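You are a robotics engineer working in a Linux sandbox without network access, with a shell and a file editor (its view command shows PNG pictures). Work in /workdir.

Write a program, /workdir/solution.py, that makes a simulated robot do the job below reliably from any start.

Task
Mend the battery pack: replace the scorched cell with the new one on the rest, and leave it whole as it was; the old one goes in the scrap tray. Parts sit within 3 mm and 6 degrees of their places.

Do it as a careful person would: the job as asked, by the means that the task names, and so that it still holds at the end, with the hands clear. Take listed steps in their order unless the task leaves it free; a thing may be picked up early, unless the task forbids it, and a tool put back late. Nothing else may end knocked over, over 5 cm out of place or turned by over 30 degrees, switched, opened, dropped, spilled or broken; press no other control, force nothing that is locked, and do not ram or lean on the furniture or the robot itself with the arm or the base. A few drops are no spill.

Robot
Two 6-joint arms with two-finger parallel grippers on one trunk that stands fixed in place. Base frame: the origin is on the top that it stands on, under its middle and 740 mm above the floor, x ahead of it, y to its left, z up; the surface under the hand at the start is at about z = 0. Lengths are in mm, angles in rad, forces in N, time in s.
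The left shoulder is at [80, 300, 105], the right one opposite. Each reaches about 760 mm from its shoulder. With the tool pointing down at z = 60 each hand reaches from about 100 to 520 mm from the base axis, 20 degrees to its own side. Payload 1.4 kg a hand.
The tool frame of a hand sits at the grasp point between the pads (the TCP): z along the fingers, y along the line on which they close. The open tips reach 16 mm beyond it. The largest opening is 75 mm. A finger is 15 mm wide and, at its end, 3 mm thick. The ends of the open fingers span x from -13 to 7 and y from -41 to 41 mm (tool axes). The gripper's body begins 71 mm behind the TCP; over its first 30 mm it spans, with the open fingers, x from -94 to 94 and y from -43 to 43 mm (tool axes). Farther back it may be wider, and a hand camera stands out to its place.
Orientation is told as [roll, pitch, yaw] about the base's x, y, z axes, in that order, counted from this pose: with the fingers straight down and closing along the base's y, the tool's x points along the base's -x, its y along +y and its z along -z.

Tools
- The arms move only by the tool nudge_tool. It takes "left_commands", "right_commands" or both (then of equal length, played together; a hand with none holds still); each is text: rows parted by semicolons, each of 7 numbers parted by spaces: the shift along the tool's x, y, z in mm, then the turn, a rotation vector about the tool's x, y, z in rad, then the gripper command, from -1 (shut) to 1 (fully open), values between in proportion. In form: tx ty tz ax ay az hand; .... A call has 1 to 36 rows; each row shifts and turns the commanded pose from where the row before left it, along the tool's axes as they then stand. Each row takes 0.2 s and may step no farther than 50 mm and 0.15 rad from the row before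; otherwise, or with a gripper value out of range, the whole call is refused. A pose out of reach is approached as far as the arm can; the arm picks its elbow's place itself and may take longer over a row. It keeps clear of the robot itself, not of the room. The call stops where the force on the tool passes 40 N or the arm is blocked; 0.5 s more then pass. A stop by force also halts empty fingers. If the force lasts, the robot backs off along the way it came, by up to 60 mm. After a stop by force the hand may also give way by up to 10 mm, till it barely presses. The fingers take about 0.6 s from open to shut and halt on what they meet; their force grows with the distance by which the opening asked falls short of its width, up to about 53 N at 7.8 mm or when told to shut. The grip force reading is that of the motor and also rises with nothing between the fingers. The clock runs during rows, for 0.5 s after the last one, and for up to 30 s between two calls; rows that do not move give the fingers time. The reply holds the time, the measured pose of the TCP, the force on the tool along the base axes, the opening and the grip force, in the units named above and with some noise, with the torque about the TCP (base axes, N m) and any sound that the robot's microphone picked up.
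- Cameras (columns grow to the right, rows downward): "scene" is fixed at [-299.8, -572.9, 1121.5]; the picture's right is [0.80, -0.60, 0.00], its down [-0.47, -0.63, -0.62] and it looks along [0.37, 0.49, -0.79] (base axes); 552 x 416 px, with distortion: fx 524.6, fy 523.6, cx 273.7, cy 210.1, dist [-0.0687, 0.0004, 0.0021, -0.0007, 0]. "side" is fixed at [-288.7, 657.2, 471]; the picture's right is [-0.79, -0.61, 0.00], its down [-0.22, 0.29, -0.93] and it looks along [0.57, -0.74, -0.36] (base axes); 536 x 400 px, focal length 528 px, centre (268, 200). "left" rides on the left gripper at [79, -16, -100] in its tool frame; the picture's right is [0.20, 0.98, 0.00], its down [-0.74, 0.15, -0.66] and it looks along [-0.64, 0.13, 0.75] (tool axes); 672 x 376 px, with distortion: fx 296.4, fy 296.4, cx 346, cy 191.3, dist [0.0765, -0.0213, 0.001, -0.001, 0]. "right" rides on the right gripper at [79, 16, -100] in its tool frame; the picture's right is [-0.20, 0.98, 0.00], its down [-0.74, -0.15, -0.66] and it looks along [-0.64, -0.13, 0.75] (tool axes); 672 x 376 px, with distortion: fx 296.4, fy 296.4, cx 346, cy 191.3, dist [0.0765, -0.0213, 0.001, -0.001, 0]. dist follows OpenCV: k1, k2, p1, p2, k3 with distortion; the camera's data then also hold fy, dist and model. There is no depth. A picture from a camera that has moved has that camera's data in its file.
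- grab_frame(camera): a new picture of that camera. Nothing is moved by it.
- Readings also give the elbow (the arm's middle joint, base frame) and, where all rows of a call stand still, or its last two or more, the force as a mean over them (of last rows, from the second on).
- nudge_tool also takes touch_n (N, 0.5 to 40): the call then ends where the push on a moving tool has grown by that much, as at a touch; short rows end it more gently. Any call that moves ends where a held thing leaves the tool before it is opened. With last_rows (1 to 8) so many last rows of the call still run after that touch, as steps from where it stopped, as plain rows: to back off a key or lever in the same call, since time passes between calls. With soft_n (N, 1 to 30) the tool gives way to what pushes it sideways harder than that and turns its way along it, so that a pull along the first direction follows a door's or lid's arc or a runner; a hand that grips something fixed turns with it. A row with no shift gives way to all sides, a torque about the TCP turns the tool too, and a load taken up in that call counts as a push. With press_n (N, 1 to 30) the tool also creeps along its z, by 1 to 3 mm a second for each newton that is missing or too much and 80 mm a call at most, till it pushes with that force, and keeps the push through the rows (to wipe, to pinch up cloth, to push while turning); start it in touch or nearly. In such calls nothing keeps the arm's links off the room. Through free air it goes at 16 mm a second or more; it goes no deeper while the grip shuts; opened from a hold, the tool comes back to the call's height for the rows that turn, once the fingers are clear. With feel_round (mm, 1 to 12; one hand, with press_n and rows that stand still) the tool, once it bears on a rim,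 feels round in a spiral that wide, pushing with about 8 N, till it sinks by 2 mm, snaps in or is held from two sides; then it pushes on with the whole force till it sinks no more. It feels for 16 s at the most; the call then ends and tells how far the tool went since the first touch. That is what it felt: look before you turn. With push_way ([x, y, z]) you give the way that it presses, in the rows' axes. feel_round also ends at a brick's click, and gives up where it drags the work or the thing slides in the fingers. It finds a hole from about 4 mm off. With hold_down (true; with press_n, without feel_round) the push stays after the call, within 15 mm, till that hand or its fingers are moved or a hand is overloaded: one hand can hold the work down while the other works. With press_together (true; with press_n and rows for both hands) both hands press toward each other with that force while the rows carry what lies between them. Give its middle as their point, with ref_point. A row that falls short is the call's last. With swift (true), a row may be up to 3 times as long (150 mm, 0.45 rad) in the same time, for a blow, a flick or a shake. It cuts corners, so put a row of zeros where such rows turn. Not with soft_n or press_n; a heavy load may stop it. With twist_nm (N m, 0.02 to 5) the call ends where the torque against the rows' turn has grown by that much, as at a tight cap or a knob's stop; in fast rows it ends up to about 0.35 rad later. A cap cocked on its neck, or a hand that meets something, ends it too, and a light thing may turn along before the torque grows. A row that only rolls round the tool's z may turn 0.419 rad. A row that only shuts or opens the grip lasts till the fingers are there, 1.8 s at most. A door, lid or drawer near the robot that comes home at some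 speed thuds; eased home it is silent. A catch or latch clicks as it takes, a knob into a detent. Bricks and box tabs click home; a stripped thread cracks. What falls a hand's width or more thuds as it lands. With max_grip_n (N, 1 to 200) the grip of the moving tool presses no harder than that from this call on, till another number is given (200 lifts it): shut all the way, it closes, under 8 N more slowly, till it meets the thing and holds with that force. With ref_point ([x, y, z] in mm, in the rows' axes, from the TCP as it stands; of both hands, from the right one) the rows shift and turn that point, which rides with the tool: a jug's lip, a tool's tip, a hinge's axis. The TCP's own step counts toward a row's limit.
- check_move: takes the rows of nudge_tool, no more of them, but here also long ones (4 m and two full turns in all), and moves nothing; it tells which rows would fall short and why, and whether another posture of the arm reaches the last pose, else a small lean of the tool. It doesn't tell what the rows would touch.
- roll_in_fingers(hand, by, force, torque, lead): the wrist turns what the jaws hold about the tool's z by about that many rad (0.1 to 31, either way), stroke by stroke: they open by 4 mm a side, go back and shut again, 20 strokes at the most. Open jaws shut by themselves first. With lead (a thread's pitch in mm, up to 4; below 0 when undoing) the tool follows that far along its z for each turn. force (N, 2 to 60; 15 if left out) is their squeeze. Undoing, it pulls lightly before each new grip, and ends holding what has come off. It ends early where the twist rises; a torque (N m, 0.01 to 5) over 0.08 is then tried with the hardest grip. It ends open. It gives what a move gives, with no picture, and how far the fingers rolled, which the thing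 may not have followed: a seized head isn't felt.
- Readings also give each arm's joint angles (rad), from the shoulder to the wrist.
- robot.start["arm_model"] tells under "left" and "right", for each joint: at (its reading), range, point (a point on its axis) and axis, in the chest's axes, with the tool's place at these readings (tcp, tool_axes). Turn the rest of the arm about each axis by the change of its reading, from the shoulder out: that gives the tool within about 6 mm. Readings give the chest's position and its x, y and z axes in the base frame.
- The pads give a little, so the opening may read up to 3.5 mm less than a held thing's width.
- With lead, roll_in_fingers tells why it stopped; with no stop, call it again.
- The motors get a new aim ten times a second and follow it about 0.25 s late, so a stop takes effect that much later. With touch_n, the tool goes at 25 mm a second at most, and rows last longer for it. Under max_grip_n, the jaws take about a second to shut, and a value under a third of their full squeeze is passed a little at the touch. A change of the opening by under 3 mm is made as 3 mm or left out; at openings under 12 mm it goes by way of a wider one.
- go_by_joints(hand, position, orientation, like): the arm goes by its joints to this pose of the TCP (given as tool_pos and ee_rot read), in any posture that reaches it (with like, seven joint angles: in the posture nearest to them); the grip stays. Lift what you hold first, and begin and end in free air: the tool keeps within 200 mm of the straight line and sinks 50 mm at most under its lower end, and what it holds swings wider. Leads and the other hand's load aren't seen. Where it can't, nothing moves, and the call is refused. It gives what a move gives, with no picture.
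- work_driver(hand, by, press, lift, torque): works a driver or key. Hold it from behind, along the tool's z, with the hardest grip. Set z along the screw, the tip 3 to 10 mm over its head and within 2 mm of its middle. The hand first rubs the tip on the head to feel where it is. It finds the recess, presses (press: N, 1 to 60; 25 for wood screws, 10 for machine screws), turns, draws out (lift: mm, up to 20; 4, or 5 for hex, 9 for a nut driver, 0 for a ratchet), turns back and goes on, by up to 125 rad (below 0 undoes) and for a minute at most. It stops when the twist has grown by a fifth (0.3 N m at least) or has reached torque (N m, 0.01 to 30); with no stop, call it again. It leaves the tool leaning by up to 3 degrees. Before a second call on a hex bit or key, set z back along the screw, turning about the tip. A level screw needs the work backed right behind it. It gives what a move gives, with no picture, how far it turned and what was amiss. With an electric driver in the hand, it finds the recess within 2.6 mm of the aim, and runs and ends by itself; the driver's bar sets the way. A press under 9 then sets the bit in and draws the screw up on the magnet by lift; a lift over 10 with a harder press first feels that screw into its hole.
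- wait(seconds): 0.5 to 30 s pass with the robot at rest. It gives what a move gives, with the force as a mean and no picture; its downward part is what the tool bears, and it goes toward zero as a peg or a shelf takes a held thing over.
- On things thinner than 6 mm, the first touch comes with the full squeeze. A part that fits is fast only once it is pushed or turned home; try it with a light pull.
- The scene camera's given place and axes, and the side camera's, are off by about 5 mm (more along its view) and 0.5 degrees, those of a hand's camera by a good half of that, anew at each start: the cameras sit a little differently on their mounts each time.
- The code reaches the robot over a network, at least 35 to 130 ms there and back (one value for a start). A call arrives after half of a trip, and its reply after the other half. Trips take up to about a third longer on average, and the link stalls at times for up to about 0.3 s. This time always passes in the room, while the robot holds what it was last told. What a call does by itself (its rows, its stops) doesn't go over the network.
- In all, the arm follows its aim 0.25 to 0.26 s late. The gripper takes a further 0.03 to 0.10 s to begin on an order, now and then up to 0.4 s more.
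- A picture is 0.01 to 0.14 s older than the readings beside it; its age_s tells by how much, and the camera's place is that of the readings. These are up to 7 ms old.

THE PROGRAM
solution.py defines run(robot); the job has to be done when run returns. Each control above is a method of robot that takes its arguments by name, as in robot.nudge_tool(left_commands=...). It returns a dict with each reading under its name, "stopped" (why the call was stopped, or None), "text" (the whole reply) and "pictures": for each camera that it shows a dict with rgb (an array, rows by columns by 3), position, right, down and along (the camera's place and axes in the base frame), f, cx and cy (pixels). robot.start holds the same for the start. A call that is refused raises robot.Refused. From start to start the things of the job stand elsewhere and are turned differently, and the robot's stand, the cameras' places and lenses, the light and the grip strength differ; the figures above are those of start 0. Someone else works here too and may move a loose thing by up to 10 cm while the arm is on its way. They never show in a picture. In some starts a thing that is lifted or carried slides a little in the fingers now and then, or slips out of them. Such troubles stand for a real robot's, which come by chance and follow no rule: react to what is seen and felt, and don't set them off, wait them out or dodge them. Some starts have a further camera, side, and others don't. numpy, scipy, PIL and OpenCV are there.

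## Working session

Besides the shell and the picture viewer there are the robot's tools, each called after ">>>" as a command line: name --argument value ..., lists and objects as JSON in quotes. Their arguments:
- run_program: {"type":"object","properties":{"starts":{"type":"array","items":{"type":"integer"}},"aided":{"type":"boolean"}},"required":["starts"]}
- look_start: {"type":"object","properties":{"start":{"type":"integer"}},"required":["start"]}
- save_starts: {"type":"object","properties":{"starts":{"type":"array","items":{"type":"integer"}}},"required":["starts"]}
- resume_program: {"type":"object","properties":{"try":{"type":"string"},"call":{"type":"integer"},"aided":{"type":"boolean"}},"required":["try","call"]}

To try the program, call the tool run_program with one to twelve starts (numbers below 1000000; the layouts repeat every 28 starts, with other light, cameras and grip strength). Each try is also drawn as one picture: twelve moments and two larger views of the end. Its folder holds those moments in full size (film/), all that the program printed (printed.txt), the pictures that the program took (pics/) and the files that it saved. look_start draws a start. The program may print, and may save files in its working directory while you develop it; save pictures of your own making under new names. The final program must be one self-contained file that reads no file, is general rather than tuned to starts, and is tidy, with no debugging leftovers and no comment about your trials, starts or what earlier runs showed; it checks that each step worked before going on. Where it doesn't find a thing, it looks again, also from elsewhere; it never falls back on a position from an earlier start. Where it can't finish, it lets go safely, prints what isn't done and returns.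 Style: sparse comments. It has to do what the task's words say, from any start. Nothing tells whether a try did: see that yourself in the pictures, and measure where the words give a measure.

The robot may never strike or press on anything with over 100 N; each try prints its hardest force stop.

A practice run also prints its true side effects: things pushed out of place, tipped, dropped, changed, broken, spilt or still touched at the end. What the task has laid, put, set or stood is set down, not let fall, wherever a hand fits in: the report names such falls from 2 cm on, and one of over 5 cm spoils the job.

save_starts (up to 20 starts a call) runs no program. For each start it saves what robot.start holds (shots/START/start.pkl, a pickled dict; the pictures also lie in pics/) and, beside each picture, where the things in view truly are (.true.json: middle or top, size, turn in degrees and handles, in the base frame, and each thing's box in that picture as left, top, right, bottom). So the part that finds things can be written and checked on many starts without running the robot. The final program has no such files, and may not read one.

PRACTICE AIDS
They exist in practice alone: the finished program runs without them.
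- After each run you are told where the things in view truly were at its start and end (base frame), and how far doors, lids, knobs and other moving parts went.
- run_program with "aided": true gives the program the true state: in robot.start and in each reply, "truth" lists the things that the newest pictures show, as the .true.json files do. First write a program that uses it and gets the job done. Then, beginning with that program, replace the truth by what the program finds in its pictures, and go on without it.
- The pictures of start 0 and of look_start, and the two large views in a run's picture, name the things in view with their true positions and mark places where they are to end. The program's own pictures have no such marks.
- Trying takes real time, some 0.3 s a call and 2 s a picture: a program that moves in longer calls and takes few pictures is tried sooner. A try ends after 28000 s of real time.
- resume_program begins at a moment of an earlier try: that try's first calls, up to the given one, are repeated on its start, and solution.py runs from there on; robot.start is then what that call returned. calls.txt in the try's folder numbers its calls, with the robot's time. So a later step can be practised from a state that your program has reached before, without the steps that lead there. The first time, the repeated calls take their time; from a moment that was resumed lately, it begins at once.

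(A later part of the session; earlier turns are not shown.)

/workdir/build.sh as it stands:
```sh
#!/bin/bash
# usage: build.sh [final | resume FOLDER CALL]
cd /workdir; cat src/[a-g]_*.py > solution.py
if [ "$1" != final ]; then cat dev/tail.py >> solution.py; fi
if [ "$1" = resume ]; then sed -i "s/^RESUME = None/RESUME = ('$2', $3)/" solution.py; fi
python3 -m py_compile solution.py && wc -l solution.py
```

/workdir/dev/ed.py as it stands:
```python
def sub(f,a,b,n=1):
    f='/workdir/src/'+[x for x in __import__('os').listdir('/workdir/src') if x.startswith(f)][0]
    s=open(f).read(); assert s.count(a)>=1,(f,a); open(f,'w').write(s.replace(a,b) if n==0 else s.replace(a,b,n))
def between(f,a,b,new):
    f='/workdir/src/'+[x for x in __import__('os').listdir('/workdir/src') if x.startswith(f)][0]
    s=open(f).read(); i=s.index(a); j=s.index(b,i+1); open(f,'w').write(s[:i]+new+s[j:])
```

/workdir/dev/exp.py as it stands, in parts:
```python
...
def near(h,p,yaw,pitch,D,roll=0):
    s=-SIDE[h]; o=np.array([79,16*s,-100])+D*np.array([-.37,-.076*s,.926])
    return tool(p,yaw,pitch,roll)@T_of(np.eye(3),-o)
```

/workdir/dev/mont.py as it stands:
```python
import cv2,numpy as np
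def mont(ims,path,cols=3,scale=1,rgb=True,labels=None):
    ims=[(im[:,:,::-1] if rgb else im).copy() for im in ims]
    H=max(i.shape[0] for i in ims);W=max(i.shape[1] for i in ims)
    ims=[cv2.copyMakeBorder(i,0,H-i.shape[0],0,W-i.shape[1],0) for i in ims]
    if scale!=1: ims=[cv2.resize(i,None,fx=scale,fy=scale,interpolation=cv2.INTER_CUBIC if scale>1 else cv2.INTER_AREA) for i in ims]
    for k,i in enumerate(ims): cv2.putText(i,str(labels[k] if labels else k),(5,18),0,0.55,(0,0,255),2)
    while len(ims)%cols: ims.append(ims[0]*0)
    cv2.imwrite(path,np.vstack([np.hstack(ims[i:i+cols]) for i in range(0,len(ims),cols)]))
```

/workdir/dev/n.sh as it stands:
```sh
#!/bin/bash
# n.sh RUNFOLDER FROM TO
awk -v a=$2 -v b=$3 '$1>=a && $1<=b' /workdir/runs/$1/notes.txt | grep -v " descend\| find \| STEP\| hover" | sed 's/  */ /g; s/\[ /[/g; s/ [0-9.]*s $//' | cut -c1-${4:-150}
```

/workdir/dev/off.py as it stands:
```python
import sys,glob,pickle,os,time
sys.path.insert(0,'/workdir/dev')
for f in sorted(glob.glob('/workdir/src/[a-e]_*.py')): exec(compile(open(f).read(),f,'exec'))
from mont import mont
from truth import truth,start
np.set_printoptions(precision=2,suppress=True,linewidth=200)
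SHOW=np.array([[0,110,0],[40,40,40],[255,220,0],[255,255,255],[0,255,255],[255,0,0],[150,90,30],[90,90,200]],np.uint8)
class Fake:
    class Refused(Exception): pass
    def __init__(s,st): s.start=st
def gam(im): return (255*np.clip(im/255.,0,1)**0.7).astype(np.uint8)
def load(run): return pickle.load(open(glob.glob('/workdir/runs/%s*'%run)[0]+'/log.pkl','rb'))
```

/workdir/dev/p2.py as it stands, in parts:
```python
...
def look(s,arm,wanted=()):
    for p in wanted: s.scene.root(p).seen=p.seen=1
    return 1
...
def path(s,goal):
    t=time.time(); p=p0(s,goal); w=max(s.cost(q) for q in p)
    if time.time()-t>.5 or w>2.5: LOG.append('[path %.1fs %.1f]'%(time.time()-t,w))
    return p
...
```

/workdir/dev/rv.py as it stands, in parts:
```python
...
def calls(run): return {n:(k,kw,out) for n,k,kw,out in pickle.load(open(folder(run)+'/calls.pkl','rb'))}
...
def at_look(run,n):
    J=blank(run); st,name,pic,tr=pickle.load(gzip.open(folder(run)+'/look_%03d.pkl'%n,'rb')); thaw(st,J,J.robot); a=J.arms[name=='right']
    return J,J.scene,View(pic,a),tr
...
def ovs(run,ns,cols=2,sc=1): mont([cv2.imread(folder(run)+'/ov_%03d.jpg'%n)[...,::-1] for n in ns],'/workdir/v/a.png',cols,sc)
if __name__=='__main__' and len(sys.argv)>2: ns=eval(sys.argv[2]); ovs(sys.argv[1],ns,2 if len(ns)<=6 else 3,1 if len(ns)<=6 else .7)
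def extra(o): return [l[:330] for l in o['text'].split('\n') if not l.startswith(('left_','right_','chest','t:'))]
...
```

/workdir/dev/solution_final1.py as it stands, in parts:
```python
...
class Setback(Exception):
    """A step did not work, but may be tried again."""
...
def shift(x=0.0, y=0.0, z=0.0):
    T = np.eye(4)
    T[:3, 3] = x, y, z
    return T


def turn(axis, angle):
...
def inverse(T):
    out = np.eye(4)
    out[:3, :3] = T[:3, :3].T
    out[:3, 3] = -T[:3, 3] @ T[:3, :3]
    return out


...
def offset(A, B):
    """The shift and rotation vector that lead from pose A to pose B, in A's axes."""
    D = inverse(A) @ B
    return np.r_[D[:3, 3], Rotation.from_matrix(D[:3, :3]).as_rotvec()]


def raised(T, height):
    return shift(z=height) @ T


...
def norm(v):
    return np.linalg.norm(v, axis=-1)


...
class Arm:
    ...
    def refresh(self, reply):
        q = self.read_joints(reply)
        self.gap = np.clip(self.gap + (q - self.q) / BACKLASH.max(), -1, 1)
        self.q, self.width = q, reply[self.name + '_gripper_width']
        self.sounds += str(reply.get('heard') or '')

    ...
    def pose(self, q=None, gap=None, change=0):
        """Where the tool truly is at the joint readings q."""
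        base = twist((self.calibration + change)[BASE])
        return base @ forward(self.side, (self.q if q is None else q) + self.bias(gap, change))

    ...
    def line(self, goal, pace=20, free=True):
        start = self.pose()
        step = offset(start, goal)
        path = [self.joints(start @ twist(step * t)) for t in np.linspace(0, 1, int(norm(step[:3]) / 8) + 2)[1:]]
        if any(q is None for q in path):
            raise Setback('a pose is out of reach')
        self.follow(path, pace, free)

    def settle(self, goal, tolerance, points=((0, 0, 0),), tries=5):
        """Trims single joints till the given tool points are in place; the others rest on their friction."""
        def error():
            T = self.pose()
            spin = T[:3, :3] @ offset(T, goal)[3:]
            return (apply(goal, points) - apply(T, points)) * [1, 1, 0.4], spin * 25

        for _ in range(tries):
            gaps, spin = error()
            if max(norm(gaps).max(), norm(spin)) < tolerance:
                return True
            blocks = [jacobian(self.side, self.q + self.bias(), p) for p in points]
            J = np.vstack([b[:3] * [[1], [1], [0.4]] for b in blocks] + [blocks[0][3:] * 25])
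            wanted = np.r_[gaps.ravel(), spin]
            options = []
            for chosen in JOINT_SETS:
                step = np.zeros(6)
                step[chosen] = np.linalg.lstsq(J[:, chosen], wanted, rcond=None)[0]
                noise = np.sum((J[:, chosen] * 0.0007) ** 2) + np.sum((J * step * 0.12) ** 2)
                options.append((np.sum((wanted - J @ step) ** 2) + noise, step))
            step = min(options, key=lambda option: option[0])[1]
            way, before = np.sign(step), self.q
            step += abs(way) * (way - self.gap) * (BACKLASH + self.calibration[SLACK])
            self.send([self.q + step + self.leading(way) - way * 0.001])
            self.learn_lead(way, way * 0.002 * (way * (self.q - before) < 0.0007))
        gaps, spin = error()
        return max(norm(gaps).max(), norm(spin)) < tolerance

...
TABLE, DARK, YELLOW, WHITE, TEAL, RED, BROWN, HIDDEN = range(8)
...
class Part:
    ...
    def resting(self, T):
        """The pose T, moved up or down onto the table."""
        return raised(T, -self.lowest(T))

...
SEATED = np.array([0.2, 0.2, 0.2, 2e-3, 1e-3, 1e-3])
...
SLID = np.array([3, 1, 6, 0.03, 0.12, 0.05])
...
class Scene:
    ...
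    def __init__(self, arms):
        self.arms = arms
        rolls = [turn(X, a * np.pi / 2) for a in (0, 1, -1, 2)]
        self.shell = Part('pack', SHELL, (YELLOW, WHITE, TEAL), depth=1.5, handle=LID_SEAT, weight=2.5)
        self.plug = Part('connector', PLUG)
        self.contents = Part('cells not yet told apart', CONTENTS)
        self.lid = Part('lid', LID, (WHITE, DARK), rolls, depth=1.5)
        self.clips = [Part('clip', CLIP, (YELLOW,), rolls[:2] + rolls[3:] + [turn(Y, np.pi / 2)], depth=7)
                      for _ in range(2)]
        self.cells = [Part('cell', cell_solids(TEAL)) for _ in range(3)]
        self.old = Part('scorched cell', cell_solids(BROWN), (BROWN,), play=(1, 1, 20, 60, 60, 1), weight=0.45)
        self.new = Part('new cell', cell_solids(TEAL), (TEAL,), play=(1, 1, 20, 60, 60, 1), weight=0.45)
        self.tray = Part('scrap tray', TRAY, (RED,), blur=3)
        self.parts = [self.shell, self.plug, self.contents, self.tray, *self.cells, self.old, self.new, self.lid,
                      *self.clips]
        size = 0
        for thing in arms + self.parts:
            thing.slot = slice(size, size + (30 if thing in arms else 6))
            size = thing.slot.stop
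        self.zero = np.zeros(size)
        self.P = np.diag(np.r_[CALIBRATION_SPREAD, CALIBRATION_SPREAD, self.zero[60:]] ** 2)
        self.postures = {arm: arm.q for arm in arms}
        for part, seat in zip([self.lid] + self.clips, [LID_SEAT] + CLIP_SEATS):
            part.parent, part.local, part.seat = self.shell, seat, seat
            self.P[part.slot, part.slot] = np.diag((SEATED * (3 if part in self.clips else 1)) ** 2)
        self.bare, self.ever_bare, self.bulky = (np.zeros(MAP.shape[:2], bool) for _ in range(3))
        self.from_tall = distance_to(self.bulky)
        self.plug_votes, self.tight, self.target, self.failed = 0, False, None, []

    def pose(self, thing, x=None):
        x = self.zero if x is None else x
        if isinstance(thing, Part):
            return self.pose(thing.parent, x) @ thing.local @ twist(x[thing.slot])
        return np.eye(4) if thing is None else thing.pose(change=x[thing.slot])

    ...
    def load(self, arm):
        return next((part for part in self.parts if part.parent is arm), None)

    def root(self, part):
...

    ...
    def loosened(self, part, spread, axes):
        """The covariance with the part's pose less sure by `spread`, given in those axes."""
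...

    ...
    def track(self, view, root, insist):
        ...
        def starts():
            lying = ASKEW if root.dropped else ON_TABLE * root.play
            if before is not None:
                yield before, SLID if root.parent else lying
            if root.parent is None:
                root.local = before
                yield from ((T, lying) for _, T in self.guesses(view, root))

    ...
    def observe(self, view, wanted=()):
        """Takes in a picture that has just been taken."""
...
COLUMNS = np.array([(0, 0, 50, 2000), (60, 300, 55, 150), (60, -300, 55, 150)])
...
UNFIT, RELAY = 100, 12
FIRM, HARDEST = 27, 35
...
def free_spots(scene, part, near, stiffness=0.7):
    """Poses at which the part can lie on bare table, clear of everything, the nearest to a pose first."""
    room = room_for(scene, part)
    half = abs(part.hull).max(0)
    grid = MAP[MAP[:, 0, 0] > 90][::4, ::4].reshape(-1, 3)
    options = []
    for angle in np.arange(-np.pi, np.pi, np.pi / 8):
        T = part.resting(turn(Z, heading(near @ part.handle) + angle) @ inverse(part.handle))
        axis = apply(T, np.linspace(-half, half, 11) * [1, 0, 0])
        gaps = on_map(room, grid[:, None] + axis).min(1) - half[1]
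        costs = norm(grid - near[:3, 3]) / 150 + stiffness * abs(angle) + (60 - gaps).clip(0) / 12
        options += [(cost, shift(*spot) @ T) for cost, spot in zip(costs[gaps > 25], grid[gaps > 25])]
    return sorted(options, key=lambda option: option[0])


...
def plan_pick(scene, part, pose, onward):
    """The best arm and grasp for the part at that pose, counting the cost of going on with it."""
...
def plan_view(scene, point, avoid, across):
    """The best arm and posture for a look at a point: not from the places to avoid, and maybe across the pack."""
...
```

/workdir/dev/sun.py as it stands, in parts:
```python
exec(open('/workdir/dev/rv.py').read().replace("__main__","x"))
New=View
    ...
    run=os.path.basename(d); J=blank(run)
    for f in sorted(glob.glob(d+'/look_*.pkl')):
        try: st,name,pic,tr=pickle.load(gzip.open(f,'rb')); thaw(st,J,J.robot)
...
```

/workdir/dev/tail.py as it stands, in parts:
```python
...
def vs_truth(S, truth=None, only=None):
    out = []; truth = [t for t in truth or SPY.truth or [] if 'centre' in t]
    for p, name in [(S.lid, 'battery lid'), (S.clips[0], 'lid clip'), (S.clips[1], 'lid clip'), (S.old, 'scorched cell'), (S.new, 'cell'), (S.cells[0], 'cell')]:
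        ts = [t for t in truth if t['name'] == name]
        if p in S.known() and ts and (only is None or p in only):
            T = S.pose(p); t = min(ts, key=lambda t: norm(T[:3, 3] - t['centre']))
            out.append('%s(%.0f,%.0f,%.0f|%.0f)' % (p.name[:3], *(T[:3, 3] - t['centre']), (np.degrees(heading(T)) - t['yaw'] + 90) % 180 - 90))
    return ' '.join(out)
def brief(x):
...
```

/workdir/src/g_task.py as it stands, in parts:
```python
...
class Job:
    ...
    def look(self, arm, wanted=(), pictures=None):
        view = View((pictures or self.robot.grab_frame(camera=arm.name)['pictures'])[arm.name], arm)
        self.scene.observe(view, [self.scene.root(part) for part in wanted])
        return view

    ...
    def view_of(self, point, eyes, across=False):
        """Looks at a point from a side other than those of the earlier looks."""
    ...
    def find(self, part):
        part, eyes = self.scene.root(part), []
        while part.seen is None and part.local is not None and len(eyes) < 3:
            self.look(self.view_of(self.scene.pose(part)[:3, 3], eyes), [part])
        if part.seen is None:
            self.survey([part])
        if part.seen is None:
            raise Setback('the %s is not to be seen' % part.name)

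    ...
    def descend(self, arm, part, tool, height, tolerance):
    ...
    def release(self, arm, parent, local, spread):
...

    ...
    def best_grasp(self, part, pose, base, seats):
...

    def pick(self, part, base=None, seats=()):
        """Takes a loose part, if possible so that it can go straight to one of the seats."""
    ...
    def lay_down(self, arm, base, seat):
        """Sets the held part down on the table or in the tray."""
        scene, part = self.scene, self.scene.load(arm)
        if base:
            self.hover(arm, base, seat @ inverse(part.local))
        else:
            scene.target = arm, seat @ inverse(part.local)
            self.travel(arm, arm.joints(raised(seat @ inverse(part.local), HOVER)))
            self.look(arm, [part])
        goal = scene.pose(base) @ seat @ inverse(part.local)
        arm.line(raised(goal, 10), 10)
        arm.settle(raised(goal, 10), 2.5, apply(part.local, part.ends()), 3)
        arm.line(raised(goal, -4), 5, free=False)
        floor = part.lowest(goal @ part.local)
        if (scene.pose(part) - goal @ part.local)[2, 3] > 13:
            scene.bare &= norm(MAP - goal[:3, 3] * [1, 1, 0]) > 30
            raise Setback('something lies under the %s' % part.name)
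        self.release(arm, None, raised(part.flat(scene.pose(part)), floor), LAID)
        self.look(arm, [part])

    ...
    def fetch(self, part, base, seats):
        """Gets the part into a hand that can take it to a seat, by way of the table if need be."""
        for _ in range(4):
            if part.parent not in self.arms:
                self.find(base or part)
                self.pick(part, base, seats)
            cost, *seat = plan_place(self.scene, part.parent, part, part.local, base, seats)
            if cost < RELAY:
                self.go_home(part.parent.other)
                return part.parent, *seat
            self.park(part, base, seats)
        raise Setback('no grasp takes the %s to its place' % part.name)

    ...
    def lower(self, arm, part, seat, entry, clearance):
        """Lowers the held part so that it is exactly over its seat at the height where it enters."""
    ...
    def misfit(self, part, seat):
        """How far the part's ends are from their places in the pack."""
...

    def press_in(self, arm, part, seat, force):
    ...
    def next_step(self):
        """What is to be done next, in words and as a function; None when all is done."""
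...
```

```bash
cd /workdir; grep "release.*" runs/041_start2022/notes.txt | cut -c1-70; N=$(grep "another way" runs/041_start2022/notes.txt | head -1 | awk '{print $1}'); dev/n.sh 041_start2022 $((N-3)) $((N+3)) 150 | head -12; echo; N=$(grep "snap home" runs/041_start2026/notes.txt | head -1 | awk '{print $1}'); dev/n.sh 041_start2026 $((N-36)) $N 140 | grep -v settle | cut -c1-140 | head -42
```

```text
 34 122.7 release right . T(214,-29,0|-67,t0) .
 66 187.0 release left . T(233,289,13|-67,t0) .
 97 253.5 release right . T(334,-250,13|-67,t0) .
114 286.9 release right . T(173,-192,10|-68,t0) .
148 367.5 release right . T(386,-64,13|154,t0) .
184 426.6 release left pack T(34,0,12|0,t0) .
190 439.9 look r pack OK [2.4 3.3 0.7] [0.3 -0.1 -0.3] pack+conn+cell+cell+cell+new 0.85; scra 0.68; clip 0.97; clip 1.00 0.3s cel(11,2,0|-0)
190 439.9 misfit [-1.1 0. 1.1 -1.1 0.1 0.2]
190 439.9 pick lid pack .
190 439.9 close_on right lid T(-0,-0,15|-0,t8) 56
192 444.8 look r lid OK [57.3 -37.1 7.5] [-90.3 0.3 0. ] pack+cell+cell 0.74; scra 1.00; lid 0.63 0.8s lid(-3,21,8|0)
192 444.8 SETBACK the lid has to be reached another way
192 444.8 recover
192 444.8 withdraw
192 444.8 pick lid pack .
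192 444.8 SETBACK the lid is out of reach
192 444.8 recover
192 444.8 withdraw

278 560.7 press_in left clip T(104,0,15|0,t0) 35
280 564.4 push l -12 [129.2 64.5 42.9] F [-0. 1. 17.] other z 444.1 [-0. 0. 2.]
281 565.6 push l -21 [128.9 64.8 41.7] F [-1. 0. 25.] other z 444.1 [-1. -1. 2.]
282 566.7 push l -28 [128.1 66.9 38.8] F [0. 0. 29.] other z 444.0 [-0. 1. 1.]
283 567.9 push l -35 [128.1 66.9 38.6] F [-0. 1. 35.] other z 444.0 [-1. 1. 2.]
284 569.2 push l -3 [129.1 64.3 42.8] F [-0. 3. 10.] other z 444.0 [-0. 0. 2.]
286 570.8 look l pack MISS [-0.1 -0. 0.1] [-0. 0. -0.] clip 0.55 0.8s lid(6,9,-4|1) cli(2,2,-1|0)
288 573.5 look l pack OK [0.3 1.6 -0.2] [0.1 -0. 0.7] clip 0.65; conn+lid 0.70 0.3s lid(1,3,1|0) cli(1,3,-0|-0)
290 575.8 look l pack OK [-0.3 1.1 -0. ] [0.1 0.1 0. ] conn+lid 0.73 0.3s lid(1,3,1|0) cli(2,2,-1|-0)
295 581.0 press_in left clip T(106,0,15|0,t0) 35
297 585.8 push l -12 [132.3 71.8 45.4] F [1. 0. 18.] other z 444.0 [1. -0. 1.]
298 586.9 push l -21 [132.2 72.2 43.8] F [1. 1. 26.] other z 444.0 [-0. -1. 2.]
299 588.1 push l -28 [131.3 74.4 41.8] F [2. 0. 30.] other z 444.0 [-0. 1. 2.]
300 589.2 push l -35 [131.4 74.3 41.2] F [2. 0. 37.] other z 444.0 [-0. -0. 1.]
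301 590.6 push l -3 [132.2 71.9 45.2] F [1. 1. 14.] other z 444.0 [-0. 0. 1.]
303 592.2 look l pack OK [0.6 5. -0. ] [0. 0.1 0.6] clip 0.71; conn+lid 0.86 0.5s lid(0,2,1|-0) cli(1,2,-1|0)
308 597.5 press_in left clip T(102,0,15|0,t0) 35
310 601.9 push l -12 [128.8 67.4 45.5] F [1. 1. 17.] other z 444.3 [0. 1. 2.]
311 603.0 push l -21 [128.1 69.1 43.9] F [2. 0. 26.] other z 444.3 [-0. 1. 1.]
312 604.2 push l -28 [127.9 69.8 41.6] F [2. -0. 31.] other z 444.3 [-0. 1. 2.]
313 605.3 push l -35 [128. 69.7 41.1] F [1. 2. 38.] other z 444.3 [1. 1. 1.]
314 606.7 push l -3 [128.6 67.4 45.5] F [1. 1. 15.] other z 444.3 [1. -0. 0.]
314 606.7 SETBACK a clip did not snap home
314 606.7 recover
314 606.7 withdraw
```

```bash
cd /workdir; python3 - <<'E'
exec(open('/workdir/dev/rv.py').read().replace("__main__","x"))
run='041_start2026'; C=calls(run)
def rel(tr):
    T={}
    for t in tr:
        if 'centre' in t: T.setdefault(t['name'],[]).append(t)
    if 'battery lid' not in T: return ''
    l=T['battery lid'][0]; a=np.radians(l['yaw']); out='lid z%.0f t%s'%(l['centre'][2],l['tilt'])
    for c in T.get('lid clip',[]):
        d=np.subtract(c['centre'],l['centre']); out+=' (%.1f %.1f z%.0f a%.0f t%s)'%(d[0]*np.cos(a)+d[1]*np.sin(a),-d[0]*np.sin(a)+d[1]*np.cos(a),c['centre'][2],c['yaw']-l['yaw'],c['tilt'])
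    return out
last=''
for n in range(225,400):
    k,kw,o=C[n]
    if o.get('truth') and (r:=rel(o['truth']))!=last and k=='grab_frame': print(n,r); last=r
    if o.get('heard'): print(n,'heard',o['heard'])
E
grep "press_in\|misfit\|close_on\|SETB" runs/041_start2026/notes.txt | awk '$1>205' | sed 's/  */ /g' | cut -c1-70 | tr '\n' ';'; python3 dev/rv.py 041_start2026 "[286,303]"
```

```text
230 lid z15 t0 (-125.9 243.2 z13 a0 t0) (101.1 -2.1 z56 a0 t1)
232 lid z15 t0 (-125.9 243.2 z13 a0 t0) (101.1 0.7 z47 a1 t1)
240 lid z15 t0 (-125.9 243.2 z13 a0 t0) (101.8 1.4 z24 a0 t1)
244 heard snap
251 lid z15 t0 (-123.7 242.5 z13 a0 t0) (104.7 -0.0 z15 a0 t0)
261 lid z15 t0 (-102.5 0.7 z60 a0 t0) (104.7 -0.0 z15 a0 t0)
263 lid z15 t0 (-103.9 0.7 z44 a0 t0) (104.7 -0.0 z15 a0 t0)
269 lid z15 t0 (-104.7 0.0 z22 a0 t1) (104.7 -0.0 z15 a0 t0)
271 lid z15 t0 (-103.9 0.7 z58 a0 t0) (105.4 0.7 z15 a0 t0)
273 lid z15 t1 (-110.3 2.8 z37 a0 t1) (104.7 1.4 z15 a0 t0)
286 lid z20 t25 (-110.3 0.0 z34 a0 t3) (103.9 0.7 z21 a0 t25)
288 lid z15 t0 (-104.5 7.5 z59 a-1 t1) (104.7 -0.4 z15 a0 t0)
290 lid z15 t0 (-110.2 9.0 z38 a0 t2) (104.7 -0.4 z15 a0 t0)
303 lid z15 t1 (-109.5 5.9 z37 a-1 t3) (104.7 -0.8 z15 a0 t0)
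318 lid z15 t0 (-107.5 2.3 z51 a0 t2) (104.1 1.3 z15 a0 t0)
320 lid z15 t0 (-105.4 0.1 z41 a1 t1) (104.1 1.3 z15 a0 t0)
326 lid z15 t0 (-105.4 0.1 z21 a0 t1) (103.3 0.6 z15 a0 t0)
336 lid z15 t0 (-108.2 0.2 z22 a0 t1) (104.0 -0.1 z15 a0 t0)
349 lid z15 t0 (-105.4 0.1 z22 a-1 t1) (104.0 -0.1 z15 a0 t0)
351 lid z15 t0 (-104.0 0.1 z60 a0 t1) (104.0 -0.1 z15 a0 t0)
353 lid z15 t1 (-109.6 3.1 z37 a0 t2) (104.7 0.6 z15 a0 t1)
368 lid z15 t0 (-103.6 9.0 z55 a-1 t1) (104.8 0.2 z15 a0 t0)
370 lid z15 t0 (-104.9 -1.6 z62 a0 t1) (104.8 0.2 z15 a0 t0)
372 lid z15 t0 (-106.1 1.3 z37 a0 t0) (104.8 0.2 z15 a0 t0)
384 lid z15 t0 (-104.9 -1.6 z47 a0 t1) (104.8 0.2 z15 a0 t0)
391 lid z15 t0 (-106.3 -1.5 z23 a0 t1) (104.8 0.2 z15 a0 t0)
397 heard snap
213 471.1 press_in right lid T(0,2,16|0,t0) 8;217 475.3 misfit [-1.3 0.8 0.2 -1.3 0.2 -1.3];220 480.6 close_on right clip T(2,-0,9|-0,t0) 62.9;238 505.0 misfit [0. 0.3 8.2 0. 0.3 8.2];240 506.4 press_in right clip T(-104,0,15|0,t0) 35;249 522.5 close_on left clip T(2,-0,9|-0,t0) 62.9;267 549.4 misfit [ 0.4 -0.1 9. 0.4 -0.1 9. ];278 560.7 press_in left clip T(104,0,15|0,t0) 35;295 581.0 press_in left clip T(106,0,15|0,t0) 35;308 597.5 press_in left clip T(102,0,15|0,t0) 35;314 606.7 SETBACK a clip did not snap home;324 619.1 misfit [ 1.4 -0.2 5.9 1.4 -0.1 5.9];328 622.7 press_in left clip T(104,0,15|0,t0) 35;341 636.9 press_in left clip T(106,0,15|0,t0) 35;358 656.4 press_in left clip T(102,0,15|0,t0) 35;364 665.3 SETBACK a clip did not snap home;382 685.6 misfit [ 1.6 0.3 20.2 1.6 0.4 20.3];389 694.0 misfit [ 3.2 -1.4 5.6 3.2 -1.4 5.8];394 698.6 press_in left clip T(104,0,15|0,t0) 35;402 713.2 close_on right pack T(-2,0,30|180,t0) 56;
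```

View /workdir/v/a.png

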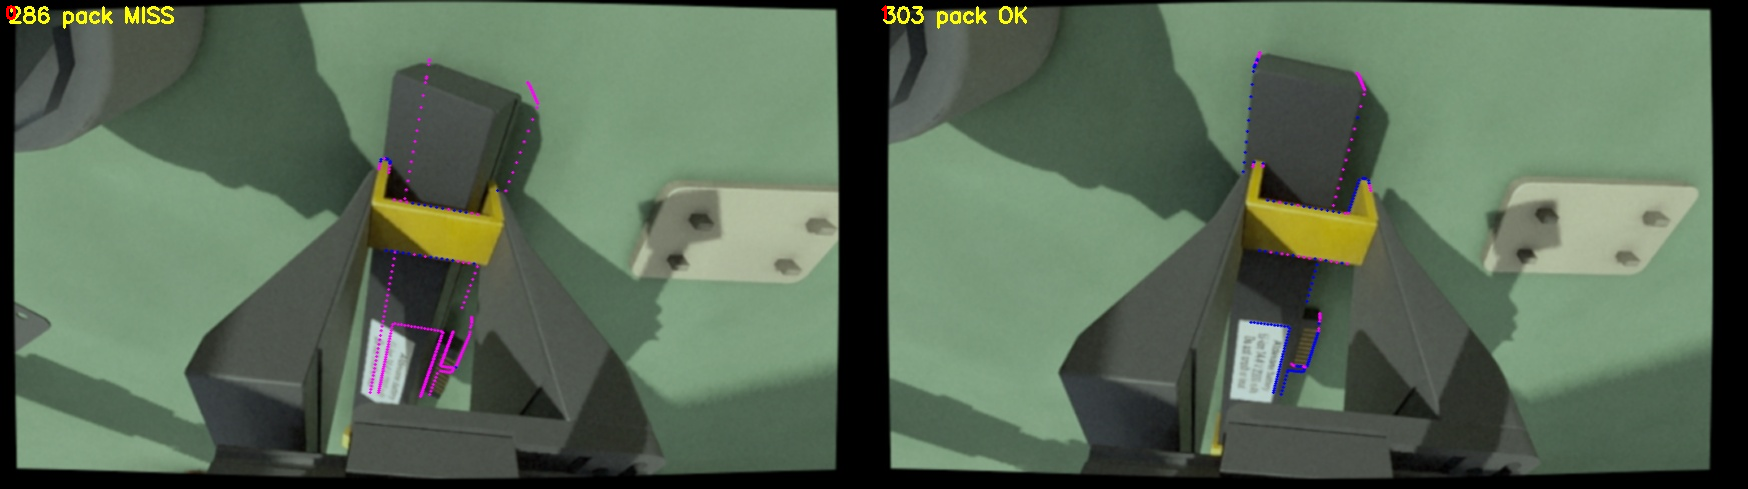

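```bash
cd /workdir; dev/n.sh 041_start2026 324 349 130 | cut -c1-130; echo; dev/n.sh 041_start2026 389 398 130; dev/n.sh 041_start2026 238 245 130; grep -n "def look" -B1 -A5 src/g_task.py | head -0
```

```text
324 619.1 misfit [1.4 -0.2 5.9 1.4 -0.1 5.9]
326 620.5 look l pack OK [0.3 -0.7 -0.2] [-0.1 -0.1 -0.1] clip 0.68; conn+lid 0.58 0.2s lid(2,4,1|1) cli(2,4,0|1)
328 622.7 settle True [0.4 0.2 -0.1] [-0.1 -0.5 -0.1]
328 622.7 press_in left clip T(104,0,15|0,t0) 35
330 625.4 push l -12 [125.9 61.3 23.8] F [-0. 0. 16.] other z 444.6 [0. -1. 2.]
331 626.6 push l -21 [125.7 61.4 23.1] F [-1. 0. 25.] other z 444.6 [-1. -0. 0.]
332 627.8 push l -28 [125.1 64.1 19.9] F [-1. -1. 29.] other z 444.7 [-1. 1. 0.]
333 628.9 push l -35 [125.3 64.5 19.3] F [-2. -1. 34.] other z 444.7 [0. 0. 0.]
334 630.3 push l -3 [126.3 61.7 23.5] F [0. 0. 11.] other z 444.7 [-0. 0. 1.]
336 631.6 look l pack OK [-0.3 -0.1 0.1] [-0. 0. -0.4] clip 0.72; conn+lid 0.60 0.3s lid(2,4,1|0) cli(3,3,-0|1)
341 636.9 settle True [0.3 0.3 -0.2] [-0.1 -0.3 0.1]
341 636.9 press_in left clip T(106,0,15|0,t0) 35
343 639.6 push l -12 [126.2 62.6 23.8] F [0. -1. 16.] other z 444.7 [-0. 1. 0.]
344 640.8 push l -21 [126. 63.8 22.8] F [-1. -2. 24.] other z 444.7 [1. -1. 1.]
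345 641.9 push l -28 [125.9 65.2 20.5] F [-0. -2. 29.] other z 444.7 [1. 1. 0.]
346 643.1 push l -35 [125.8 65.7 19.2] F [-2. -3. 36.] other z 444.7 [-1. -0. 1.]
347 644.5 push l -3 [126.9 62.8 23.6] F [-1. -0. 12.] other z 444.8 [1. -0. 1.]
349 645.8 look l pack MISS [0. -0.1 0. ] [-0. -0. 0.] clip 0.75 0.9s lid(2,4,1|0) cli(3,3,-1|1)

389 694.0 misfit [3.2 -1.4 5.6 3.2 -1.4 5.8]
391 695.3 look l pack OK [-0.3 -0.4 0.2] [-0.1 0.1 -0.1] clip 0.66; conn+lid 0.64 0.3s lid(1,3,1|0) cli(2,2,-1|1)
394 698.6 settle True [0.1 -0.6 0.9] [0.1 -0.4 -0.1]
394 698.6 press_in left clip T(104,0,15|0,t0) 35
396 701.5 push l -12 [124. 54.9 24.8] F [-0. -2. 14.] other z 445.2 [0. -0. 0.]
397 702.7 ! nudge_tool None snap 
397 702.7 push l -21 [124.5 54.5 23.3] F [-0. -3. 24.] other z 445.3 [-1. -0. 0.]
398 704.0 push l -3 [124.6 54. 24.1] F [1. -1. 7.] other z 445.3 [0. -0. 0.]
398 704.0 release left pack T(104,0,15|0,t0) .
238 505.0 misfit [0. 0.3 8.2 0. 0.3 8.2]
240 506.4 look r pack OK [-0.3 -0.2 -0. ] [-0.1 0. 0.1] clip 0.92; lid 0.97 0.2s lid(1,2,1|1) cli(2,1,-0|0)
240 506.4 settle True [-0.2 0.2 0. ] [0. 0. 0.1]
240 506.4 press_in right clip T(-104,0,15|0,t0) 35
242 509.4 push r -12 [285.9 -82.1 25.1] F [1. 1. 13.] other z 436.7 [-0. 0. 0.]
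243 510.6 push r -21 [286.2 -82.6 24.4] F [0. -1. 21.] other z 436.8 [0. 0. -0.]
244 511.7 ! nudge_tool None snap 
244 511.7 push r -28 [284.5 -84.2 21.1] F [0. 1. 25.] other z 436.8 [0. -0. 0.]
245 513.1 push r -3 [286.4 -82. 24.2] F [-0. -0. 6.] other z 436.8 [1. 0. 1.]
245 513.1 release right pack T(-104,0,15|0,t0) .
```

```bash
cd /workdir; cat > dev/presses.py <<'E'
exec(open('/workdir/dev/rv.py').read().replace("__main__","x"))
import re
for d in sorted(glob.glob('/workdir/runs/03[78]_start*')+glob.glob('/workdir/runs/039_start1012')+glob.glob('/workdir/runs/041_start2026')):
    run=os.path.basename(d); C=calls(run); looks=sorted(int(f[-7:-4]) for f in glob.glob(d+'/look_*.pkl')); out=[]
    for l in open(d+'/notes.txt'):
        m=re.match(r' *(\d+) +[\d.]+ press_in (\w+) clip T\((-?\d+)',l)
        if not m: continue
        n=int(m[1]); J,S,V,tr=at_look(run,max(k for k in looks if k<=n)); a=J.arms[m[2]=='right']; S.observe(V,[S.shell]); clip=S.load(a)
        row=[]; snap=False
        for k in range(max(k for k in looks if k<=n)+1,n+6):
            a.refresh(C[k][2])
            if k in (n,n+1,n+2): row.append(offset(S.pose(S.shell)@clip.seat,S.pose(clip))[[0,1,2]]*[np.sign(clip.seat[0,3]),1,1])
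            if C[k][2].get('heard'): snap=k-n; break
        out.append('%s x%s y%.1f z%.1f %s'%(m[2][0],np.round([r[0] for r in row],1),row[-1][1],row[-1][2],snap))
    print(run[4:],' | '.join(out))
E
timeout 550 python3 dev/presses.py 2>&1 | cut -c1-420
```

```text
start19 l x[-0.7 -1.  -2.1] y-0.4 z-1.1 3 | r x[0.4 0.5] y0.9 z-0.1 4
start20 r x[ 0.  -0.6 -1.1] y0.7 z-1.7 4 | l x[0.7 1.2] y-0.4 z-0.9 4
start22 r x[-0.2 -0.7] y0.8 z0.1 3 | l x[0.5 0.2] y0.3 z-0.3 3
start23 
start24 l x[-0.1  0.5  0.6] y-0.8 z-0.1 3 | r x[0.1 0.3 0.1] y-0.0 z-0.3 3
start25 l x[ 0.3 -0.2] y-0.1 z-0.5 3 | r x[-0.2 -0.5] y-0.3 z-0.3 3
start26 l x[-0.9 -0.5 -0.5] y-0.4 z-0.5 4 | r x[0.3 0. ] y-0.4 z-1.1 4
start27 l x[0.1 0.7] y-1.0 z-0.1 3 | r x[0.7 0.8 0.1] y0.6 z-0.4 4
start1008 l x[0.2 0.4 1.8] y-1.3 z-0.9 3 | r x[-0.   0.3] y0.4 z-0.7 3
start1009 
start1010 l x[-0.5  0.8 -0.9] y0.4 z-0.9 3 | r x[-0.4 -0.  -0.3] y-1.2 z-0.6 3
start1028 l x[ 0.2 -0.9 -0.2] y-0.1 z-1.0 3 | r x[ 0.5 -0.3] y-1.7 z-1.7 4
start1031 l x[ 0.5 -0.3] y-1.0 z-1.6 4 | r x[-0.7  0.4  0.2] y-0.6 z-0.2 3
start23 l x[-0.2  0.3 -0.1] y-1.6 z-0.8 3 | r x[ 0.3 -0.  -0.4] y0.2 z-0.5 3
start1012 r x[1.9 4.  3.6] y3.7 z19.7 False | r x[-5.3 -3.8 -5.2] y-8.6 z14.2 False | r x[4.5 7.7 5.8] y6.7 z18.3 False | r x[ 0.2 -1.5 -0.5] y4.0 z-3.7 False | r x[-3.2 -2.5] y3.7 z-3.5 False | r x[1.9 1.4 1.1] y4.2 z-2.5 3 | r x[ 0.2 -0.8 -1.3] y2.0 z-0.1 3
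start2026 r x[0.  0.8] y0.6 z-1.2 4 | l x[4.2 4.6 4.9] y5.8 z18.1 False | l x[4.2 6.4 6.9] y-5.2 z20.1 False | l x[3.5 5.  5.4] y-5.4 z20.1 False | l x[-0.4  3.4  3.6] y-0.0 z-1.4 False | l x[1.5 3.6 4.1] y-0.3 z-1.5 False | l x[2.2 4.  4.2] y5.8 z16.0 False | l x[-1.3 -1.3 -1.1] y-0.0 z-0.9 3
```

```bash
cd /workdir; python3 - <<'E'
exec(open('/workdir/dev/ed.py').read())
between('g','        for y in 0, 0, 1, -1:','    def next_step(','''        for x, y in (0, 0), (0, 0), (1.5, 1), (-1.5, -1):
            self.descend(arm, pack, seat @ inverse(clip.local), 30, 3)
            self.lower(arm, clip, shift(x, y) @ seat, 22, 7)
            arm.line(raised(scene.pose(pack) @ shift(x) @ seat @ inverse(clip.local), 4), 6, free=False)
            if self.misfit(clip, seat)[:, 2].mean() < 13:
                self.look(arm, [pack])
                arm.settle(raised(scene.pose(pack) @ shift(x) @ seat @ inverse(clip.local), 3), 0.8)
                self.press_in(arm, clip, shift(x) @ seat, HARDEST)
                if arm.sounds:
                    self.done.add(clip)
                    return self.release(arm, pack, seat, SEATED * 3)
            scene.P = scene.loosened(clip, SLID / 5, arm.pose())
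        raise Setback('a clip did not snap home')

''')
E
N=$(grep "pack has moved" runs/041_start2019/notes.txt | head -1 | awk '{print $1}'); dev/n.sh 041_start2019 $((N-6)) $((N+34)) 135 | grep "look\|SETB\|settle\|lower\|survey"; python3 dev/rv.py 041_start2019 "[int(f[-7:-4]) for f in sorted(glob.glob('/workdir/runs/041_start2019/ov_*')) if $N-3<=int(f[-7:-4])][:4]"
```

```text
194 430.6 settle True [0.2 0. -1.8] [-0.2 -0.3 0.3]
198 441.8 look l pack OK [-0.9 2.2 1.6] [0.1 0.2 -0.1] new 0.66; pack+conn+cell 0.65; scra 0.96; scor 0.72; lid 0.70 0.4s new(-10,-4,-1
200 444.1 look l pack OK [131.9 0.3 0.1] [-0.2 0.2 0.6] new 0.66; pack+cell+cell 0.71; scra 0.89; scor 0.65; lid 0.71 0.5s new(-10,-4,-
200 444.1 SETBACK the pack has moved
203 448.9 look l pack MISS [0.3 -0.1 -0.6] [0. -0.1 0. ] new 0.64; scra 0.74 0.5s new(-5,-3,-1|-2) cel(-11,60,0|-2)
203 448.9 SETBACK the pack is not where it was
205 450.9 look l pack MISS [-0. 0. 0.] [0. 0. -0.] new 0.65; scra 0.74 0.5s new(-6,-4,-1|-2) cel(-11,60,0|-2)
205 450.9 SETBACK the pack is not where it was
207 452.9 look l pack MISS [0. 0. 0.] [0. -0. -0.] new 0.65 0.5s new(-6,-3,-1|-2) cel(-11,60,0|-2)
207 452.9 SETBACK the pack is not where it was
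209 454.9 look l pack MISS [0. 0. 0.] [-0. -0. 0.] new 0.65 0.4s new(-5,-4,-1|-2) cel(-11,60,0|-2)
209 454.9 SETBACK the pack is not where it was
211 463.5 look l new cell OK [0.1 -0. -0. ] [0. -0.2 0. ] new 0.70; scra 0.89; lid 0.72 0.4s new(-10,-0,-2|-3)
213 466.9 settle True [0. 0.6 1.1] [0.2 0.2 0.1]
217 472.4 look l new cell OK [1.3 -1.2 -0.1] [-0.2 -0.1 0.3] scra 1.00; new 0.93; lid 0.78 0.4s new(-10,0,-0|-2)
219 475.5 look l pack OK [-133.5 0.4 0.4] [0.1 0. -0.3] pack+conn+cell+cell+cell 0.75; new 0.87; lid 1.00; clip 0.97 0.7s cel(-13,-4,0|
222 488.4 look r new cell OK [0.1 2.2 -0.6] [0.3 0.1 0.2] pack+conn+cell+cell 0.86; new 0.94; lid 0.96 0.2s new(-11,-0,-0|-2)
224 490.9 look r new cell OK [0. 0.3 -0. ] [-0. -0. -0.] pack+conn+cell+cell 0.76; new 0.94 0.2s new(-11,-0,-0|-2)
225 492.2 settle True [0. 0. -1.3] [-0.3 0.2 0.1]
226 494.0 settle True [-0.5 -0.2 -1. ] [-0.5 0.2 0.2]
230 499.7 look r pack OK [-1.3 -0.1 0.1] [-0.1 0.2 -0. ] pack+conn+cell 0.82; lid 0.96 0.3s new(-10,-3,0|-2) cel(-14,-4,0|-2)
232 501.9 look r pack OK [0.3 -0.2 0.1] [-0. -0.1 -0. ] pack+conn+cell 0.83; lid 0.98 0.3s new(-10,-4,1|-2) cel(-14,-4,0|-2)
232 501.9 settle True [0.6 0.9 1.6] [-0.1 -0.2 -0.1]
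232 501.9 lower right new cell T(34,0,12|0,t0) 12 7
```

View /workdir/v/a.png

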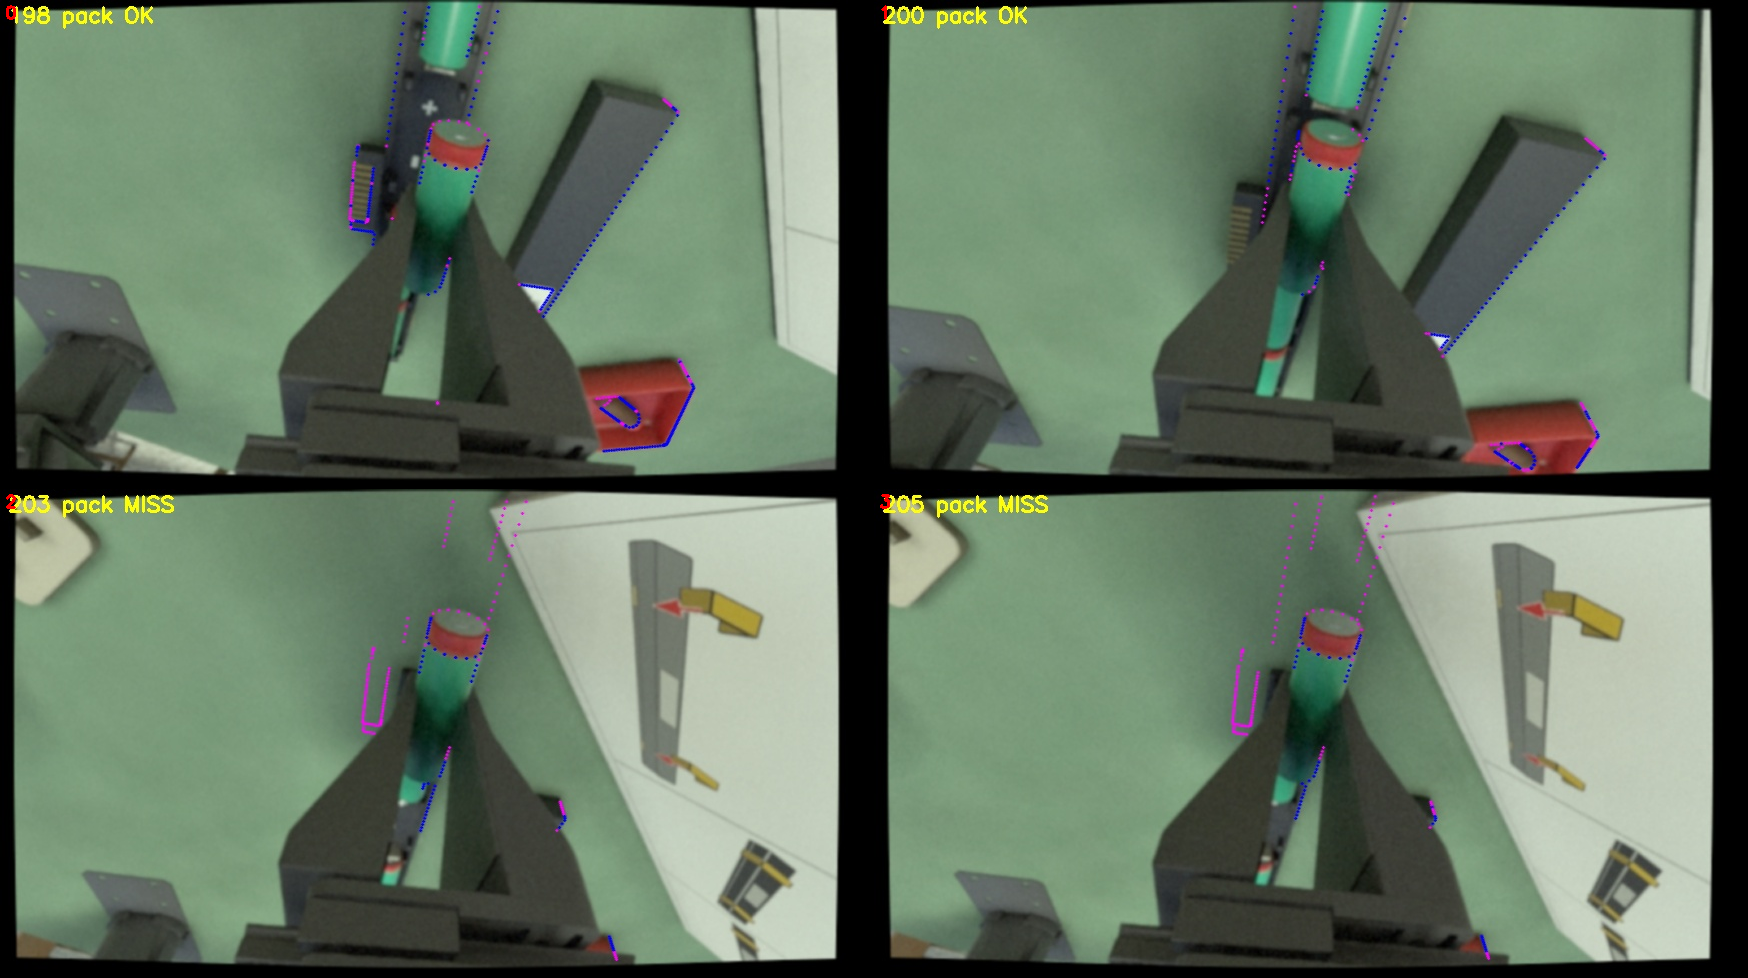

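```bash
cd /workdir; python3 - <<'E'
exec(open('/workdir/dev/ed.py').read())
sub('g','''            if part.parent not in self.arms:
                self.find(base or part)
                self.pick(part, base, seats)
''','''            if base:
                self.find(base)
            if part.parent not in self.arms:
                self.pick(part, base, seats)
''')
sub('g','''        part, eyes = self.scene.root(part), []
        while part.seen is None and part.local is not None and len(eyes) < 3:
            self.look(self.view_of(self.scene.pose(part)[:3, 3], eyes), [part])
''','''        part, eyes = self.scene.root(part), []
        while part.seen is None and part.local is not None and len(eyes) < 3:
            point = self.scene.pose(part)[:3, 3]
            if plan_view(self.scene, point, eyes, False)[0] > UNFIT:
                break
            self.look(self.view_of(point, eyes), [part])
''')
sub('e','''            if root.parent is None:
                root.local = before
''','''            # Past a held part, one stretch of the pack looks much like another.
            if root.parent is None and not (root is self.shell and self.load(view.arm)):
                root.local = before
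''')
sub('e',"        rolls = [turn(X, a * np.pi / 2) for a in (0, 1, -1, 2)]\n","        rests = [turn(X, a * np.pi / 2) for a in (0, 1, 2)] + [turn(Y, np.pi / 2)]\n")
sub('e',"(WHITE, DARK), rolls, depth=1.5)","(WHITE, DARK), depth=1.5)")
sub('e','''(YELLOW,), rolls[:2] + rolls[3:] + [turn(Y, np.pi / 2)], depth=7)
                      for _ in range(2)]''','''(YELLOW,), rests, depth=7) for _ in range(2)]''')
E
./build.sh; cat > dev/reach.py <<'E'
exec(open('/workdir/dev/rv.py').read().replace("__main__","x"))
J,S,V,tr=at_look('041_start2022',192); S.observe(V,[S.lid]); print('seen',S.lid.seen is V,vs_truth(S,tr,[S.lid]),S.pose(S.lid)[:3,3])
c=J.best_grasp(S.lid,S.pose(S.lid),S.shell,[(0,S.lid.seat)]); print(c[0],[brief(x) for x in c[1:3]])
for p in S.parts: p.local=None if p not in (S.lid,) else p.local
S.from_tall[:]=1e3; S.failed=[]
part={'lid':S.lid,'clip':S.clips[0]}[sys.argv[1]]; part.parent=None
for x in range(620,-21,-40):
    print('%4d'%x,' '.join(str(sum(plan_pick(S,part,part.resting(shift(x,y)@turn(Z,a)),lambda *a:0)[0]<UNFIT for a in (np.pi/2,2.0))) for y in range(0,-561,-40)))
E
timeout 500 python3 - lid < dev/reach.py 2>&1 | tail -22
```

```text
2056 solution.py
seen False lid(8,88,0|0) [ 172.13 -193.29    9.32]
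0.8578673812260895 ['right', 'T(-0,-0,15|-0,t8)']
 620 0 0 0 0 0 0 0 1 1 1 1 1 0 0 0
 580 1 0 1 0 0 0 1 1 1 1 1 1 1 2 1
 540 2 2 2 1 1 2 2 1 1 2 2 2 2 2 2
 500 2 2 2 2 2 2 2 2 2 2 2 2 2 2 2
 460 2 2 2 2 2 2 2 2 2 2 2 2 2 2 2
 420 2 2 2 2 2 2 2 2 2 2 2 2 2 2 2
 380 2 2 2 2 2 2 2 2 2 2 2 2 2 2 2
 340 2 2 2 2 2 2 2 2 2 2 2 2 2 2 2
 300 2 2 2 2 2 2 2 2 2 2 2 2 2 2 2
 260 2 2 2 2 2 2 2 2 2 2 2 2 2 2 2
 220 2 2 2 2 2 2 2 2 2 2 2 2 2 2 2
 180 2 2 2 2 2 2 2 2 2 2 2 2 2 2 2
 140 2 2 2 2 2 2 1 0 0 2 2 2 2 2 2
 100 1 2 2 2 1 1 0 0 0 1 2 2 2 2 2
  60 0 0 0 0 0 0 0 0 0 1 2 2 2 2 2
  20 0 0 0 0 0 0 0 0 0 0 2 2 2 2 2
 -20 0 0 1 1 1 2 2 0 0 2 2 2 2 2 2
```

```bash
cd /workdir; python3 - <<'E'
exec(open('/workdir/dev/ed.py').read())
sub('f','''    options = []
    for angle in np.arange(-np.pi, np.pi, np.pi / 8):
''','''    options, costs = [], norm(grid - near[:3, 3]) / 150
    if part is not scene.shell:
        costs += (200 - norm(grid[:, None, :2] - COLUMNS[:, :2]).min(1)).clip(0) / 40
    for angle in np.arange(-np.pi, np.pi, np.pi / 8):
''')
sub('f','''        costs = norm(grid - near[:3, 3]) / 150 + stiffness * abs(angle) + (60 - gaps).clip(0) / 12
        options += [(cost, shift(*spot) @ T) for cost, spot in zip(costs[gaps > 25], grid[gaps > 25])]
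''','''        totals = costs + stiffness * abs(angle) + (60 - gaps).clip(0) / 12
        options += [(cost, shift(*spot) @ T) for cost, spot in zip(totals[gaps > 25], grid[gaps > 25])]
''')
sub('f','clear of everything, the nearest to a pose first."""','clear of things and of the robot, those near a pose first."""')
E
./build.sh; awk 'length>120{print FILENAME": "FNR}' src/*.py; export OMP_NUM_THREADS=1 OPENBLAS_NUM_THREADS=1; (timeout 570 python3 dev/p2.py "[6,3,10,5,21]" > /tmp/a.txt 2>&1 & timeout 570 python3 dev/p2.py "[0,1,9,11,15]" > /tmp/b.txt 2>&1; wait); cat /tmp/a.txt /tmp/b.txt | python3 -c "
import sys,re
for l in sys.stdin:
    l=l.strip()
    if re.match(r'\d+ ',l): print(l.split()[0],re.findall(r'>(\S+)',l))
    elif l and 'mended' not in l: print(l[:120])
"
```

```text
2058 solution.py
6 ['195,-30|-135', '415,210|-112', '215,-150|-158', '315,-310|-135', '369,-66|34', '243,-195|-87']
3 ['255,-70|90', '275,-310|90', '255,270|90', '355,-190|90', '175,-90|90', '494,-271|-35', '195,150|-114', '250,-128|-3']
10 ['215,-10|-45', '255,-190|-45', '275,270|-45', '415,270|-45', '325,-386|-120', '302,-134|-119']
5 ['155,-110|112', '255,-330|90', '235,190|112', '315,-250|112', '218,37|-158', '377,233|-178']
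Could not put in the new cell this time: the new cell is out of reach.
Could not put in the new cell this time: the new cell is not to be seen.
Could not put in the new cell this time: the new cell is not to be seen.
Could not put in the new cell this time: the new cell is not to be seen.
Could not put in the new cell this time: the new cell is not to be seen.
Could not put in the new cell this time: the new cell is not to be seen.
Could not put in the new cell this time: the new cell is not to be seen.
Could not put in the new cell this time: the new cell is not to be seen.
Could not put in the new cell this time: the new cell is not to be seen.
Could not put in the new cell this time: the new cell is not to be seen.
Not done: put in the new cell, and all that follows.
21 ['215,-10|45', '375,170|68', '235,-190|-0', '215,170|45', '350,-98|-175']
0 ['195,10|-113', '255,-330|-113', '375,310|-90', '455,-350|-158', '300,-164|156', '128,0|-81']
1 ['275,10|90', '375,270|90', '175,-110|112', '475,330|157', '286,-288|55', '217,-20|-35']
9 ['215,30|-68', '415,-190|-68', '255,270|-68', '295,10|-68', '278,-229|127', '353,-54|-47']
11 ['275,-10|-113', '255,-250|-113', '335,230|-113', '195,30|-113', '454,-89|-133', '409,172|-66']
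15 ['195,-70|-68', '235,130|-68', '295,-290|-112', '435,190|-68', '335,-130|112', '354,-490|-76', '270,-229|-114']
```

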